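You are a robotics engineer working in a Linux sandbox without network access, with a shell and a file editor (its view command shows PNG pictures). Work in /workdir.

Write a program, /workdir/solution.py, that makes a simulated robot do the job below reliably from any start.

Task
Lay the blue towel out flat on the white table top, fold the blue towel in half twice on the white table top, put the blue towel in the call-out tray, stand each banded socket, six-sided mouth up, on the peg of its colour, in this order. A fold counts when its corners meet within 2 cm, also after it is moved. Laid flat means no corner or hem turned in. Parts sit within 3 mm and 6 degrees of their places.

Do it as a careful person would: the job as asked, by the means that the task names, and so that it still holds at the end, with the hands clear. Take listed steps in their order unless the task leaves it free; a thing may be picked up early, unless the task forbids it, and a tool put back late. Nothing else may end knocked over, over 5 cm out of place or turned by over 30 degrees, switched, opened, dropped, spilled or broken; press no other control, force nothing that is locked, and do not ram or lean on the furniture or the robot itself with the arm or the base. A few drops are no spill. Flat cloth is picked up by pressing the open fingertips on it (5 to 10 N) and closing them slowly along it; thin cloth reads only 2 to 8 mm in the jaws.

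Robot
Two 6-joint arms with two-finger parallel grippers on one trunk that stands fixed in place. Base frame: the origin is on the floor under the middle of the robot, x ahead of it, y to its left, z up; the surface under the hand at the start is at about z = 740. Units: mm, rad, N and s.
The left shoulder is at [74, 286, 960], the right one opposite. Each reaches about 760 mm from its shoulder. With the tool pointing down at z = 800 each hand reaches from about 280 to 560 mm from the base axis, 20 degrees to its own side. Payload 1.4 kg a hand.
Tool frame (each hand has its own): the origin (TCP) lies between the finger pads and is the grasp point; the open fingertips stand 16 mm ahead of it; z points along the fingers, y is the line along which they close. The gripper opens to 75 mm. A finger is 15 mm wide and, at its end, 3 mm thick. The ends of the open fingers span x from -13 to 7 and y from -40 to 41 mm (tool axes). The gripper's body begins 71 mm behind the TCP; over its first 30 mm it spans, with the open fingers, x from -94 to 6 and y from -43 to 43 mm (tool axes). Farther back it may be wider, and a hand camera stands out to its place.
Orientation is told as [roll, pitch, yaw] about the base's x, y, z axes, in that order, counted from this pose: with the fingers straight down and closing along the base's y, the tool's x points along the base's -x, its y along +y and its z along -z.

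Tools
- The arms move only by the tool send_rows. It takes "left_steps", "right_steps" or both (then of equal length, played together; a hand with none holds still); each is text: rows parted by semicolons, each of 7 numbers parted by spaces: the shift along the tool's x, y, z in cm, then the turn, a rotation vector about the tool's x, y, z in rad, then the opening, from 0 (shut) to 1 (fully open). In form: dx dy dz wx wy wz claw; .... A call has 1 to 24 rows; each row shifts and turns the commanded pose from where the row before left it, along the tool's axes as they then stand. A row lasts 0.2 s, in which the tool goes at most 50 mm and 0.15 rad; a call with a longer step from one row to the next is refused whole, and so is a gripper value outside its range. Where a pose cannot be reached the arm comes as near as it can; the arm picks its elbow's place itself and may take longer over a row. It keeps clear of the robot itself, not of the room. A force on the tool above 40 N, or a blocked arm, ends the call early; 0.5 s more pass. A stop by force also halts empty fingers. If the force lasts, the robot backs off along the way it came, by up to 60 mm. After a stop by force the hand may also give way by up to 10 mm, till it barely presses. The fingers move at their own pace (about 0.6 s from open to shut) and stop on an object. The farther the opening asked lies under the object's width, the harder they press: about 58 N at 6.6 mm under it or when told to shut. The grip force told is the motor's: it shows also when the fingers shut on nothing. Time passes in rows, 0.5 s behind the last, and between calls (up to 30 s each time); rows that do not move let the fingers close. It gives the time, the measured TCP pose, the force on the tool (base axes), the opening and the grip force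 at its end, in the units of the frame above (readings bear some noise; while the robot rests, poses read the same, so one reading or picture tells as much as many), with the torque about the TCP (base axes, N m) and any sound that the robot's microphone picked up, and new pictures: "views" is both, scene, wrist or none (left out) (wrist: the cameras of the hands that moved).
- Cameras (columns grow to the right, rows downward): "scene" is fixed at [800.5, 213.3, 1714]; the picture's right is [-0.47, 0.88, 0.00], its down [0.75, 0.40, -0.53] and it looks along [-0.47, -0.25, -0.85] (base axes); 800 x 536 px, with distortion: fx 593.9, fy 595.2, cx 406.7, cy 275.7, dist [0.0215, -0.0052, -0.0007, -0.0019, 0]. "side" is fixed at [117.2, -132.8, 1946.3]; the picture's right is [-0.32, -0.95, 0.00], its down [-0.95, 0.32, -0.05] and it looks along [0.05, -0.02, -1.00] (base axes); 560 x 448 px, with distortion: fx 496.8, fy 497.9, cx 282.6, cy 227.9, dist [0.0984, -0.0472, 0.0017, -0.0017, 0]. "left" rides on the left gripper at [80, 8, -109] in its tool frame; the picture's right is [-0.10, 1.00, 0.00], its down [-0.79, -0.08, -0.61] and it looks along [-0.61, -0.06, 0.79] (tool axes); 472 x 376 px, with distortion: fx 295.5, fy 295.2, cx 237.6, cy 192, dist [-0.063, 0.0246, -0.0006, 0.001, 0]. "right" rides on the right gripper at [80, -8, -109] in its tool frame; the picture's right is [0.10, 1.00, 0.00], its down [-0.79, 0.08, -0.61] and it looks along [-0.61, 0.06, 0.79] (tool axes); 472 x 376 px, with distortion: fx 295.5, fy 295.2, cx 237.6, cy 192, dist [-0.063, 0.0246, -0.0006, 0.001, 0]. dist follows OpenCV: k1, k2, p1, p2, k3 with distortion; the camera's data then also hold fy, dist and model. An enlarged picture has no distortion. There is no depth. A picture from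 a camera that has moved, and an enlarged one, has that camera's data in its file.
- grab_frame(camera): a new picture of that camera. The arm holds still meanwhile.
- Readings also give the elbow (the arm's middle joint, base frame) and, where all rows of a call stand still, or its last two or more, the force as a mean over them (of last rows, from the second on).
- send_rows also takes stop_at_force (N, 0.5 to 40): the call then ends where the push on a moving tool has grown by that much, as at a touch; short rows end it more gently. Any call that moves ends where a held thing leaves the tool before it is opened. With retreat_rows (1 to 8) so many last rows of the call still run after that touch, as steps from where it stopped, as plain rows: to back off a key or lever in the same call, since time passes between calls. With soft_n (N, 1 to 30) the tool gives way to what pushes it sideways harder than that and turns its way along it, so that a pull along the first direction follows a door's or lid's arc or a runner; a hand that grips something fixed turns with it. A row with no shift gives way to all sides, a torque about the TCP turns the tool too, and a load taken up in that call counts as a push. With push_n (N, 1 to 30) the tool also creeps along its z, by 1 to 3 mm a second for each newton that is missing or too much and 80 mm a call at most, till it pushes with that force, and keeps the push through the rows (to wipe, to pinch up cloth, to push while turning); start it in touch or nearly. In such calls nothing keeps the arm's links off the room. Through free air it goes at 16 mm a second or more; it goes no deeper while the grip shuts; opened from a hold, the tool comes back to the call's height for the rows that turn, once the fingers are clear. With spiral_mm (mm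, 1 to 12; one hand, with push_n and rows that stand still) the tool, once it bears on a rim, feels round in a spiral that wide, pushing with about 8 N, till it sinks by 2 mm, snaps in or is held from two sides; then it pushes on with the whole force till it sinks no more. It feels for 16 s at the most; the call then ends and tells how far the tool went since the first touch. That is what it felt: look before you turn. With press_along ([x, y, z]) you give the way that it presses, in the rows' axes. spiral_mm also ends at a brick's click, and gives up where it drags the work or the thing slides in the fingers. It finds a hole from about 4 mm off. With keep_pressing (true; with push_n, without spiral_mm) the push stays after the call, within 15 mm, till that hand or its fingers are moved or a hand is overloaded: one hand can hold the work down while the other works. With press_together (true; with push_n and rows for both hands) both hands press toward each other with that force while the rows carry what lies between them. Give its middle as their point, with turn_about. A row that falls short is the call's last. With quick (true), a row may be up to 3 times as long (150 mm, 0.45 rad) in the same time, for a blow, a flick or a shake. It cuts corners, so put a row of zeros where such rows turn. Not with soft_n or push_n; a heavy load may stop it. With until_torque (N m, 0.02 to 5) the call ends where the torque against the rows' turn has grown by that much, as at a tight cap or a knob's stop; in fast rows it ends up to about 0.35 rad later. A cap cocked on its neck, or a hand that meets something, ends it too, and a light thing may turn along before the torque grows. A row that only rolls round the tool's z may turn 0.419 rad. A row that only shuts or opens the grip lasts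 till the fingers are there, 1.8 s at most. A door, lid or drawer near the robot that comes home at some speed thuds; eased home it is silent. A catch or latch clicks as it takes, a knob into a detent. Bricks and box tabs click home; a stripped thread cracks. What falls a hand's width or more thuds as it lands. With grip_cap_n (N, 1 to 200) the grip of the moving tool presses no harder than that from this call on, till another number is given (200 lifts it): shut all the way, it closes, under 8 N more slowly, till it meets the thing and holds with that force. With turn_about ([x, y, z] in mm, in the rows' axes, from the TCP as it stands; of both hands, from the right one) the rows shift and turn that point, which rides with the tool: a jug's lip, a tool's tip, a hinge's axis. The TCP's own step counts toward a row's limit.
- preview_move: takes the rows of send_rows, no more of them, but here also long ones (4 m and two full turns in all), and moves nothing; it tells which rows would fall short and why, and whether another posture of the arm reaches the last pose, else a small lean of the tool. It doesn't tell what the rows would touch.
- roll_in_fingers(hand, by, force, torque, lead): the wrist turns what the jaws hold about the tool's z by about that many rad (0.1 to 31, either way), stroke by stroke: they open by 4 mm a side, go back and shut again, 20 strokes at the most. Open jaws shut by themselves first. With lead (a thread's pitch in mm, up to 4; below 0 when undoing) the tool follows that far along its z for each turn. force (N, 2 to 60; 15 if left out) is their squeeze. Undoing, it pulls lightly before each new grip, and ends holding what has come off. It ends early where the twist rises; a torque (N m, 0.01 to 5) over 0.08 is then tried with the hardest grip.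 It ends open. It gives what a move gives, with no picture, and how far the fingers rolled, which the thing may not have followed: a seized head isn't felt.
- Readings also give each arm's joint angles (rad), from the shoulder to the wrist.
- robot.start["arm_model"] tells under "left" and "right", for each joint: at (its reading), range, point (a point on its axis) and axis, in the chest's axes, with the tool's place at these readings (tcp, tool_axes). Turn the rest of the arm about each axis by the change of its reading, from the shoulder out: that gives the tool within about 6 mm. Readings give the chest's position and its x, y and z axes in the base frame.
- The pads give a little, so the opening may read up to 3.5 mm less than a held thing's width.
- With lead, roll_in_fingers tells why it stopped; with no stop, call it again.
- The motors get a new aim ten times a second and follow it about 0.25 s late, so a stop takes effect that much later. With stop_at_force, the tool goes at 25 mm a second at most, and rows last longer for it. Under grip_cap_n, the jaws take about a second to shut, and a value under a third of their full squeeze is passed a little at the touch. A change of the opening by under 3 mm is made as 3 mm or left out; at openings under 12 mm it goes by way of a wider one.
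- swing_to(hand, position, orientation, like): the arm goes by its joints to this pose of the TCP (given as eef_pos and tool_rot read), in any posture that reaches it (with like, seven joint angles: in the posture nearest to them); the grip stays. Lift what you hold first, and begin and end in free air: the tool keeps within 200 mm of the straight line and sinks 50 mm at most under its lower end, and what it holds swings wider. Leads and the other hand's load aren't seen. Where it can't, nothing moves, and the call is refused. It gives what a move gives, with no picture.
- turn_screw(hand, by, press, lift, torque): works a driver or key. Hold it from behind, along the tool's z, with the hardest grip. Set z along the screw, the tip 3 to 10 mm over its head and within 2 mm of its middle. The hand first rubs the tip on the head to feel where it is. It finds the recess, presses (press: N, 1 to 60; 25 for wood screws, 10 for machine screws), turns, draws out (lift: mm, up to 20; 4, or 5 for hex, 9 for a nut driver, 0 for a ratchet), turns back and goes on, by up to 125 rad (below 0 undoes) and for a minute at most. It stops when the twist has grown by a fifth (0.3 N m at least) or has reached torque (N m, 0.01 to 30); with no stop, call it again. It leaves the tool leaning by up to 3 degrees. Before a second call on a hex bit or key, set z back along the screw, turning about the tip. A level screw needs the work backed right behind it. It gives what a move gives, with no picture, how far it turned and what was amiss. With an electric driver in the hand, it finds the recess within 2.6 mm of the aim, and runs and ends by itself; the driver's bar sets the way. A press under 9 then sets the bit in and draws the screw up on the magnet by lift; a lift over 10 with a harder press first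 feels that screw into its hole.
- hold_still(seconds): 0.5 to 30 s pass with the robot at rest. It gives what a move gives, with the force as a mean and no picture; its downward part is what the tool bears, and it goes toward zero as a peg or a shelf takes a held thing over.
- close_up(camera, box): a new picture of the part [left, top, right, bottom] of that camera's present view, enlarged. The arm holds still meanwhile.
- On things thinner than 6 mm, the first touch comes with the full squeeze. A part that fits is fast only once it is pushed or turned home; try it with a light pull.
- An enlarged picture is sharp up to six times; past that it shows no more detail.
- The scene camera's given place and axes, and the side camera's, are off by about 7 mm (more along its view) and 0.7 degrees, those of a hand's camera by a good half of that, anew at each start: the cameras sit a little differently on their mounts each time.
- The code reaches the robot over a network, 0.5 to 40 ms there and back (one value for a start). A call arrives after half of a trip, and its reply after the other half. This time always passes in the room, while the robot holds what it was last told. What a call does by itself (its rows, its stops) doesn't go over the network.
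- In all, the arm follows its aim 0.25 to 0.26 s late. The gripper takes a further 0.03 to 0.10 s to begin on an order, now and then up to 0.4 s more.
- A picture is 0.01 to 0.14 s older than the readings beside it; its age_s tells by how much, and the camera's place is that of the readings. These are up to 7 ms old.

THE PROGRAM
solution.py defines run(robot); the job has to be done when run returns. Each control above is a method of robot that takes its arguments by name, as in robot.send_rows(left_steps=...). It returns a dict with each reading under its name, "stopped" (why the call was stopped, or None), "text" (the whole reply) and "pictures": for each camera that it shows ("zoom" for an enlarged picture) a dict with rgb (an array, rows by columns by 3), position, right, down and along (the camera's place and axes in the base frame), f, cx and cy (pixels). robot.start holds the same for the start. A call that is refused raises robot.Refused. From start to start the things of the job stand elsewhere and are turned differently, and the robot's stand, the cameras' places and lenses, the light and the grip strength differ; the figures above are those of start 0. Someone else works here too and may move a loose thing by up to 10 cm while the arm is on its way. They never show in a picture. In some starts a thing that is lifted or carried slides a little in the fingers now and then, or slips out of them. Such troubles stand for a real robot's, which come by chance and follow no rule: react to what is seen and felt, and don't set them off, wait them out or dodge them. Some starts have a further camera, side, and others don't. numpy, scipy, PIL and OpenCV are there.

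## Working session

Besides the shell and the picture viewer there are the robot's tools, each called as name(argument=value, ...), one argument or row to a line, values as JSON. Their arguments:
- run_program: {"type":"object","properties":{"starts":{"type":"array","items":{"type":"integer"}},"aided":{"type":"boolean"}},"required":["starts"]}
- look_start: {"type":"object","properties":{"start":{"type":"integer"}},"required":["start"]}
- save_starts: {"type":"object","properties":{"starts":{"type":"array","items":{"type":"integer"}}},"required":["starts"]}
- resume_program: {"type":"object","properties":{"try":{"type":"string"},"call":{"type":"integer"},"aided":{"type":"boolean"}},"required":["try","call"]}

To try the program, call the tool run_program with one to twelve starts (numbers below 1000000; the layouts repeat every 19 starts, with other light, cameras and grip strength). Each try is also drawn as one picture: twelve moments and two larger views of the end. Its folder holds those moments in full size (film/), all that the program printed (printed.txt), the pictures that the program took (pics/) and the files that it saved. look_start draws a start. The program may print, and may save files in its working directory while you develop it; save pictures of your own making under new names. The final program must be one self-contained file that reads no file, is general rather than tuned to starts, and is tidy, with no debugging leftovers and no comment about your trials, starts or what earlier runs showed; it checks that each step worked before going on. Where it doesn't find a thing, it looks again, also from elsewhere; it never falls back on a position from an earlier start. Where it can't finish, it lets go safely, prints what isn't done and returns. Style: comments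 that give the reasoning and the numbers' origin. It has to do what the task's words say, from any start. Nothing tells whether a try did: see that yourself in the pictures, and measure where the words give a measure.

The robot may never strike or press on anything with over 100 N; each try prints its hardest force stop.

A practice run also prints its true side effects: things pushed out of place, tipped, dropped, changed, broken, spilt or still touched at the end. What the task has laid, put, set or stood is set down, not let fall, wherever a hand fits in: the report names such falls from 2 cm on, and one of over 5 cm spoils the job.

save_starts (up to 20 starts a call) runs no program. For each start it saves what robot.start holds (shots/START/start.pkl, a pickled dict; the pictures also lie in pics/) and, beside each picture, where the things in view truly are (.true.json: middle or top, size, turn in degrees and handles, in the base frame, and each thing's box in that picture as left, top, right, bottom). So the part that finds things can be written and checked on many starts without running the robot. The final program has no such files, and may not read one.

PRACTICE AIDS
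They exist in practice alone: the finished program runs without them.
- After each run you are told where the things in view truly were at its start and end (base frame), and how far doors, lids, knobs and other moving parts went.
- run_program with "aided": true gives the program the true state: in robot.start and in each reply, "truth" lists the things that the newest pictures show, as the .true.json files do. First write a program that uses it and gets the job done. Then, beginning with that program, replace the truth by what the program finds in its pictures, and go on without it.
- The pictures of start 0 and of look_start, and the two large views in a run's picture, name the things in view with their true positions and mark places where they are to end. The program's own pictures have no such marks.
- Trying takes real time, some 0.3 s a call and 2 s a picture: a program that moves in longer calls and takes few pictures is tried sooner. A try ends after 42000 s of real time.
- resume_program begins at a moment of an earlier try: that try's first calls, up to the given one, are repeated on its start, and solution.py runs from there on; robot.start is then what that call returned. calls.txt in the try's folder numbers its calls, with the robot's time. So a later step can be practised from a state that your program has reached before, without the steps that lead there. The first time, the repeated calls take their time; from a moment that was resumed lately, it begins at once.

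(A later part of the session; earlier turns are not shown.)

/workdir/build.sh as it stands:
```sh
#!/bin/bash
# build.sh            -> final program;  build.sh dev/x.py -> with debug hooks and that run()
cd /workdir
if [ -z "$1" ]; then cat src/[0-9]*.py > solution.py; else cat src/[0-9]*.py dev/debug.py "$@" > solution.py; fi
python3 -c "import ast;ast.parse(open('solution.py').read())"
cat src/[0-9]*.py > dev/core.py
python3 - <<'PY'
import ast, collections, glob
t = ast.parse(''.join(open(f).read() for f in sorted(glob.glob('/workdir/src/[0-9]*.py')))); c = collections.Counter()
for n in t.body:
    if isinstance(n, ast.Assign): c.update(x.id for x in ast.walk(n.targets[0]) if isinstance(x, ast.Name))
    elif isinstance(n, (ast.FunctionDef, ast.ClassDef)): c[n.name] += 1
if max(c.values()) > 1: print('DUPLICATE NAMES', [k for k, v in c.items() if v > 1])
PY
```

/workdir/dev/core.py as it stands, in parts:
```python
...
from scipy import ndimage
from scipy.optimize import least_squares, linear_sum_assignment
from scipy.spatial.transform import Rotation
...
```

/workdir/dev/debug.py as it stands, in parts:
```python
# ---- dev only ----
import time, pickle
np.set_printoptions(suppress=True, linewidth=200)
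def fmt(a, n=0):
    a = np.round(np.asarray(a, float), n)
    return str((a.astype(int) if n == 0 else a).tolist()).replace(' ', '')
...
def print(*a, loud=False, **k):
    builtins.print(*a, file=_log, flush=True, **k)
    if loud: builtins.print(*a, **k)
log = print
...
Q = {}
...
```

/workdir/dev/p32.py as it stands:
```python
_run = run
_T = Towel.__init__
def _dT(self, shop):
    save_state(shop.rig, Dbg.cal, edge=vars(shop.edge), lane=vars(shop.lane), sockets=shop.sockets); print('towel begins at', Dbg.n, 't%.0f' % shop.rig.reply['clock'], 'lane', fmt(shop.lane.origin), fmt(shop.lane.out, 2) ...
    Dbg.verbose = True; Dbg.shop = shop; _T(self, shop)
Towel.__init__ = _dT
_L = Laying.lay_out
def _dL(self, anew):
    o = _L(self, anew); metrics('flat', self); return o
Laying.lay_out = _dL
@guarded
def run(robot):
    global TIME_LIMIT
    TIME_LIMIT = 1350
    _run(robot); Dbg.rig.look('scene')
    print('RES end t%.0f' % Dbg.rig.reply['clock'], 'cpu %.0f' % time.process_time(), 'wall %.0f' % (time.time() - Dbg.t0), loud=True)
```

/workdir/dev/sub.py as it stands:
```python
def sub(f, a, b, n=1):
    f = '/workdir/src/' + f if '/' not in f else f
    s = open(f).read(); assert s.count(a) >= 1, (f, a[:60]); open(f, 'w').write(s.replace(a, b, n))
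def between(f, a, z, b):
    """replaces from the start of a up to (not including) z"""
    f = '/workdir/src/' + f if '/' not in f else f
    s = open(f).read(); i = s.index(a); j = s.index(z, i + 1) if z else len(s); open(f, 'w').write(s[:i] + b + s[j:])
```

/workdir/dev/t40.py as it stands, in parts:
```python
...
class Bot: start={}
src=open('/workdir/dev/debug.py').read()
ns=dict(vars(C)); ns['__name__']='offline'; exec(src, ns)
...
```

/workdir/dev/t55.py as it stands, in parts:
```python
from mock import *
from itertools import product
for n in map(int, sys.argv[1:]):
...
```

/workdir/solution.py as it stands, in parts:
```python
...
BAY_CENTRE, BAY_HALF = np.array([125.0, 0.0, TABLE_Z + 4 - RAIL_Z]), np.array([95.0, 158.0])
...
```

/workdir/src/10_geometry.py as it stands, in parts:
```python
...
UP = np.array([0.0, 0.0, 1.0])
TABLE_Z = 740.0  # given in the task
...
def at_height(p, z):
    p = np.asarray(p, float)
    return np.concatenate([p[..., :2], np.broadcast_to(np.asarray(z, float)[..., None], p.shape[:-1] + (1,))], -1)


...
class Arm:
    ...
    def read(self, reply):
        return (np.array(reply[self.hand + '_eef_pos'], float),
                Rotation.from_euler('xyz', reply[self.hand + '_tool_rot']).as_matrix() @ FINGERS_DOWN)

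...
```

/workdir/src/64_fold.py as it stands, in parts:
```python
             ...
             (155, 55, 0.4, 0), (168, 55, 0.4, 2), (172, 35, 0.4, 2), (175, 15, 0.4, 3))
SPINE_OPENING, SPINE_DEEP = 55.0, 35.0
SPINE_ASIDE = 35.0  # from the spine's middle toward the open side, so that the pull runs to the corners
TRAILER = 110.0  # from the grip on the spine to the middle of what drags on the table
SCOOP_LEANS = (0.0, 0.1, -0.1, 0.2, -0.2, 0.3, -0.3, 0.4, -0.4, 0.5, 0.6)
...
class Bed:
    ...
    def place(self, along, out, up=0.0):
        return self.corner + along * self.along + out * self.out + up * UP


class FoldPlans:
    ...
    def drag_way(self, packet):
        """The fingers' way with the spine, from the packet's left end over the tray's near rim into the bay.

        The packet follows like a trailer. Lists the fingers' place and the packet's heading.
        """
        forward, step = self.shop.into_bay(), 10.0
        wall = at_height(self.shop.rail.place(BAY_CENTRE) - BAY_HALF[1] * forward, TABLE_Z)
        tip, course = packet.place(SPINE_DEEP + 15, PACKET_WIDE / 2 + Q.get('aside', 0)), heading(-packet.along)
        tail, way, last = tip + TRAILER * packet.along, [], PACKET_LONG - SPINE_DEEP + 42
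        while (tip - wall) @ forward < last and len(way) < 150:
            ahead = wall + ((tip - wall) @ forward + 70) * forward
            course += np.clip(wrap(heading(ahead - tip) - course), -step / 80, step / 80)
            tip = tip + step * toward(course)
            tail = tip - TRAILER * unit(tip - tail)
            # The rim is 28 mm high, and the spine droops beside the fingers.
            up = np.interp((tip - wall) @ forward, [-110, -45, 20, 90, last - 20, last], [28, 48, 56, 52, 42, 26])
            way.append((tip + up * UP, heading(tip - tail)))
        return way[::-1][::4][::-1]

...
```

```bash
cd /workdir; sed -n 30,62p src/62_lay.py; cat dev/sub.py; cat dev/p44.py; cat dev/lay3.py; grep -n "log(\|snap(\|check_\|fmt(\|Q\.\|true_corners\|fold_data\|islice" src/*.py | grep -v "^src/[0-9a-z_]*.py:[0-9]*: *\(log\|snap\|check_sockets\|check_one\|check_held\)("
```

```text
        lane, tries, last, area = self.lane, 0, None, 0.0
        while not self.shop.out_of_time():
            outlines = self.survey()
            outline, gain = outlines[0], outlines[0].area / TOWEL_AREA - area
            area += gain
            box, short_by, blunt = self.flaws(outline)
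            log('flat? short by %s area %.3f blunt %s skew %.0f' % (fmt(short_by), area, fmt(blunt), (box[2] + box[3] - box[0] - box[1]) @ unit(box[1] + box[2] - box[0] - box[3]) / 2))
            if not anew and self.is_flat(outline, TURNED_IN if last == 'pressed' else CURLED):
                return outline
            if not anew and last != 'pressed' and self.is_flat(outline, 25):
                for k in np.flatnonzero(blunt >= CURLED):
                    self.press_corner(outline, box[k], unit(unit(box[k - 1] - box[k]) + unit(box[k - 3] - box[k])))
                last = 'pressed'
                continue
            anew, far_good = False, abs(short_by[2]) < 13 and blunt[2:].max() < 17
            ends = [outline.extreme(-lane.out + way * lane.side) for way in (-1, 1)]
            if far_good and area > 0.86 and (last == 'inward' or last == 'wiped' and gain > 0.01):
                self.smooth_near_hem(outline, ends)
                last = 'wiped'
                continue
            open_enough = (area > 0.55 and dist(*ends) > 0.72 * TOWEL_LONG
                           or last == 'outward' and area > 0.45 and dist(*ends) > 0.88 * TOWEL_LONG)
            grips = [self.plan_pinch(outline, hand, end, heading(ends[1] - ends[0])) for hand, end in zip(HANDS, ends)] \
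                if open_enough and tries < 3 else [None]
            if all(grips):
                corners = self.likely_corners(outlines)
                sharp = all(any(dist(c.point, end) < 12 and c.trust > 0.2 for c in corners) for end in ends)
                log('near hem', fmt(ends), '%.0f' % dist(*ends), last, sharp)
                span = self.pinch_corners({hand: (end, *grip[1:]) for hand, end, grip in zip(HANDS, ends, grips)}) \
                    and self.hang(DROP + 70, taut=abs(dist(*ends) - TOWEL_LONG) < 8)
                whole_hem = span and abs(span + 2 * GRIP_INSET - TOWEL_LONG) < 25
                tries += 0.5 if whole_hem else 1
                last = 'inward' if whole_hem and (last == 'outward' or last == 'wiped' and sharp and far_good) else 'outward'
def sub(f, a, b, n=1):
    f = '/workdir/src/' + f if '/' not in f else f
    s = open(f).read(); assert s.count(a) >= 1, (f, a[:60]); open(f, 'w').write(s.replace(a, b, n))
def between(f, a, z, b):
    """replaces from the start of a up to (not including) z"""
    f = '/workdir/src/' + f if '/' not in f else f
    s = open(f).read(); i = s.index(a); j = s.index(z, i + 1) if z else len(s); open(f, 'w').write(s[:i] + b + s[j:])
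# tray scoop variants from a folded packet
def stack(what, along):
    c = true_corners(False); A = np.array([along, np.cross(UP, along), UP]); d = (c - c.mean(0)) @ A.T; d[:, 2] = c[:, 2] - TABLE_Z
    print(what, fmt(d), 'max %.0f' % np.linalg.norm(c[:, None] - c, axis=-1).max(), 'at', fmt(c.mean(0)[:2]), 'o%.1f' % min(map(Dbg.rig.opening, HANDS)), loud=True)
_snap = snap
def snap(t, what, bed=None):
    Q['loud'] = False; _snap(t, what, bed); stack(what, t.along if what != 'dragged' else -t.shop.into_bay())
@guarded
def run(robot):
    global SPINE_DEEP, SPINE_OPENING
    rig, shop, q = restore(robot)
    SPINE_DEEP, SPINE_OPENING = q.get('deep', SPINE_DEEP), q.get('opening', SPINE_OPENING)
    t = Towel(shop); t.middle = shop.lane.place(100, 1.5 * PACKET_LONG); t.along = toward(np.radians(q.get('along', -90)))
    outline = t.survey()[0]; t.along = t.bed_of(outline).along; stack('before', t.along)
    made = t.put_in_tray(outline); t.put_down(); outline = t.survey()[0]
    stack('end %s %s' % (made, t.is_in_tray(outline)), t.along)
"""per lay attempt: time, kind, result"""
import sys, glob, re, numpy as np
for d in sorted(glob.glob('/workdir/runs/%s_start*' % sys.argv[1]), key=lambda d: int(d.split('start')[1])):
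    if len(sys.argv) > 2 and d.split('start')[1] not in sys.argv[2:]: continue
    L = open(d + '/log.txt').read().split('\n'); t = 0; kind = '-'; print('==', d.split('start')[1])
    for i, l in enumerate(L):
        m = re.match(r'  #(\d+) t(\d+)', l)
        if m: n, t = m.groups()
        if l.startswith('LAY'): kind = l.split()[1][:3] + ('X' if l.split()[2] in ('None', 'False') else ' ' + l.split()[2][:3])
        if l.startswith('RES'): print('  ', l[:60]); kind = 'res'
        if l.startswith('flat?') and 'towel' in L[i - 1]:
            w = L[i - 1].split(); c = np.array(eval(w[1])); a = l.split()
            if float(a[5]) > 0.85: print('  #%s t%s %s' % (L[i - 2].split()[2], t, kind), a[3], a[5], a[7], 'open', w[2], 'top', w[4][:3], 'z', c[:, 2] - 740)
            else: print('  #%s t%s %s' % (L[i - 2].split()[2], t, kind), a[5])
            kind = 'wipe'
src/10_geometry.py:2:from itertools import islice, product
src/40_rail.py:135:        patches = np.log(20.0 + np.array([view.rgb[v - 34:v + 35, u - 34:u + 35].mean(-1) for view in views]))
src/45_table.py:22:                light = np.log(20 + view.sample(points).mean(-1))
src/50_outline.py:15:    light = np.log(cv2.GaussianBlur(view.rgb.astype(np.float32), (0, 0), blur) + 6)
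src/50_outline.py:17:    grey = (np.abs(cast) < [0.35, 0.2, 1]).all(-1) & (light[..., 1] > np.log(50))
src/50_outline.py:94:        light = np.log(10 + np.nan_to_num(self.view.sample(points))[..., 2])
src/64_fold.py:105:        tip, course = packet.place(SPINE_DEEP + 15, PACKET_WIDE / 2 + Q.get('aside', 0)), heading(-packet.along)
src/64_fold.py:123:        spot, facing = packet.place(SPINE_DEEP - SPINE_OPENING / 2, PACKET_WIDE / 2 + Q.get('aside', 0)), -packet.along
src/64_fold.py:216:        return self.close_on({hand: (spot, scoop_axes(yaw, lean, facing, layers, opening))}, opening, Q.get('force', 7.5), 2.0 * layers, motion=motion)
src/64_fold.py:262:        if not (exact and self.scoop(hand, exact[hand][0], yaw, lean, -packet.along, 4, SPINE_OPENING, Q.get('follow', 0.55))):
src/72_sockets.py:162:    def check_pegs(self):
src/74_handle.py:183:                        self.check_pegs()
src/74_handle.py:225:            self.check_pegs()
```

```bash
cd /workdir/dev && python3 - <<'EOF'
from sub import *
f='64_fold.py'
between(f,'SPINE_OPENING, SPINE_DEEP = 55.0','TRAILER =',"SPINE_OPENING, SPINE_DEEP = 45.0, 23.0  # a deeper grip would draw the top layer off the others\n")
sub(f,"PACKET_WIDE / 2 + Q.get('aside', 0)), heading","PACKET_WIDE / 2), heading")
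sub(f,"PACKET_WIDE / 2 + Q.get('aside', 0)), -packet","PACKET_WIDE / 2), -packet")
sub(f,"Q.get('force', 7.5)","7.5")
sub(f,"Q.get('follow', 0.55)","0.6")
sub(f,"""        wall = at_height(self.shop.rail.place(BAY_CENTRE) - BAY_HALF[1] * forward, TABLE_Z)
""","""        # The way keeps to the left, the first crease's side, so that the loose corners stay off the bay's wall.
        wall = at_height(self.shop.rail.place(BAY_CENTRE) - BAY_HALF[1] * forward + 10 * np.cross(UP, forward), TABLE_Z)
""")
sub('10_geometry.py',"from itertools import islice, product","from itertools import product")
sub('/workdir/dev/debug.py',"import time, pickle","import time, pickle\nfrom itertools import islice")
EOF
cd /workdir; grep -n "islice" src/*.py; cat > dev/strip.py <<'EOF'
"""src -> final program: drops the dev-only statements"""
import ast, glob, re
src = ''.join(open(f).read() for f in sorted(glob.glob('/workdir/src/[0-9]*.py')))
DEV = re.compile(r'\s*(log|snap|check_sockets|check_one|check_held)\(')
out = ''.join(l for l in src.splitlines(True) if not DEV.match(l))
tree = ast.parse(out)
for word in ('fmt(', 'true_corners', 'Q.get', 'Dbg', 'fold_data', ' log('):
    if word in out: print('LEFT OVER', word)
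open('/workdir/solution.py', 'w').write(out)
# names that are set but never read
import collections
for fn in ast.walk(tree):
    if isinstance(fn, ast.FunctionDef):
        st = {n.id for n in ast.walk(fn) if isinstance(n, ast.Name) and isinstance(n.ctx, ast.Store)}
        ld = {n.id for n in ast.walk(fn) if isinstance(n, ast.Name) and isinstance(n.ctx, ast.Load)}
        if st - ld - {'_'}: print('unused in', fn.name, st - ld - {'_'})
used = collections.Counter([n.id for n in ast.walk(tree) if isinstance(n, ast.Name) and isinstance(n.ctx, ast.Load)] + [n.attr for n in ast.walk(tree) if isinstance(n, ast.Attribute)])
defs = [n.name for n in ast.walk(tree) if isinstance(n, (ast.FunctionDef, ast.ClassDef))] + [x.id for n in tree.body if isinstance(n, ast.Assign) for x in ast.walk(n.targets[0]) if isinstance(x, ast.Name)] + [a.name for n in tree.body if isinstance(n, (ast.Import, ast.ImportFrom)) for a in n.names if not a.asname]
print('never used:', [d for d in defs if not used[d] and not d.startswith('__') and d != 'run'], 'lines', out.count('\n'), 'longest', max(map(len, out.split('\n'))))
EOF
sed -i 's#cat src/\[0-9\]\*.py > solution.py; else#python3 dev/strip.py; else#' build.sh; ./build.sh; grep -n "log(" solution.py | grep -v "np.log"
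```

```text
unused in put_in_tray {'strain'}
never used: ['on_level', 'is_open_table', 'linear_sum_assignment'] lines 2659 longest 159
```

```bash
cd /workdir/dev && python3 - <<'EOF'
from sub import *
sub('/workdir/dev/p32.py','1350','2400')
sub('10_geometry.py',"from scipy.optimize import least_squares, linear_sum_assignment","from scipy.optimize import least_squares")
sub('/workdir/dev/debug.py',"from itertools import islice","from itertools import islice\nfrom scipy.optimize import linear_sum_assignment")
EOF
cd /workdir; grep -n -A4 "def on_level" src/*.py; grep -n "on_level\|is_open_table" dev/*.py | grep -v core.py | cut -c1-80 | head; ./build.sh dev/p32.py
```

```text
src/20_view.py:48:    def on_level(self, pixels, z):
src/20_view.py-49-        """Where the pixels' rays meet the level plane at height z."""
src/20_view.py-50-        d = self.rays(pixels)
src/20_view.py-51-        return self.p + d * ((z - self.p[2]) / np.minimum(d[..., 2], -1e-3))[..., None]
src/20_view.py-52-
dev/old_64_fold.py:232:            if shop.gap(rim).min() > 25 and shop.is_open_
dev/t23.py:18:    S.looks = lambda: iter([[Sight(v, v.on_level(v.size / 2, 750.)
dev/t30.py:16:        T=truth(v,s); S=Sight(v,v.on_level(v.size/2,750.)); near=b
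dev/t31.py:7:        S=Sight(v,v.on_level(v.size/2,750.)); near=beds[v.shows(bed
dev/t8.py:11:        for c in v.d['corners']: cv2.drawMarker(im,tuple(np.int32(p
```

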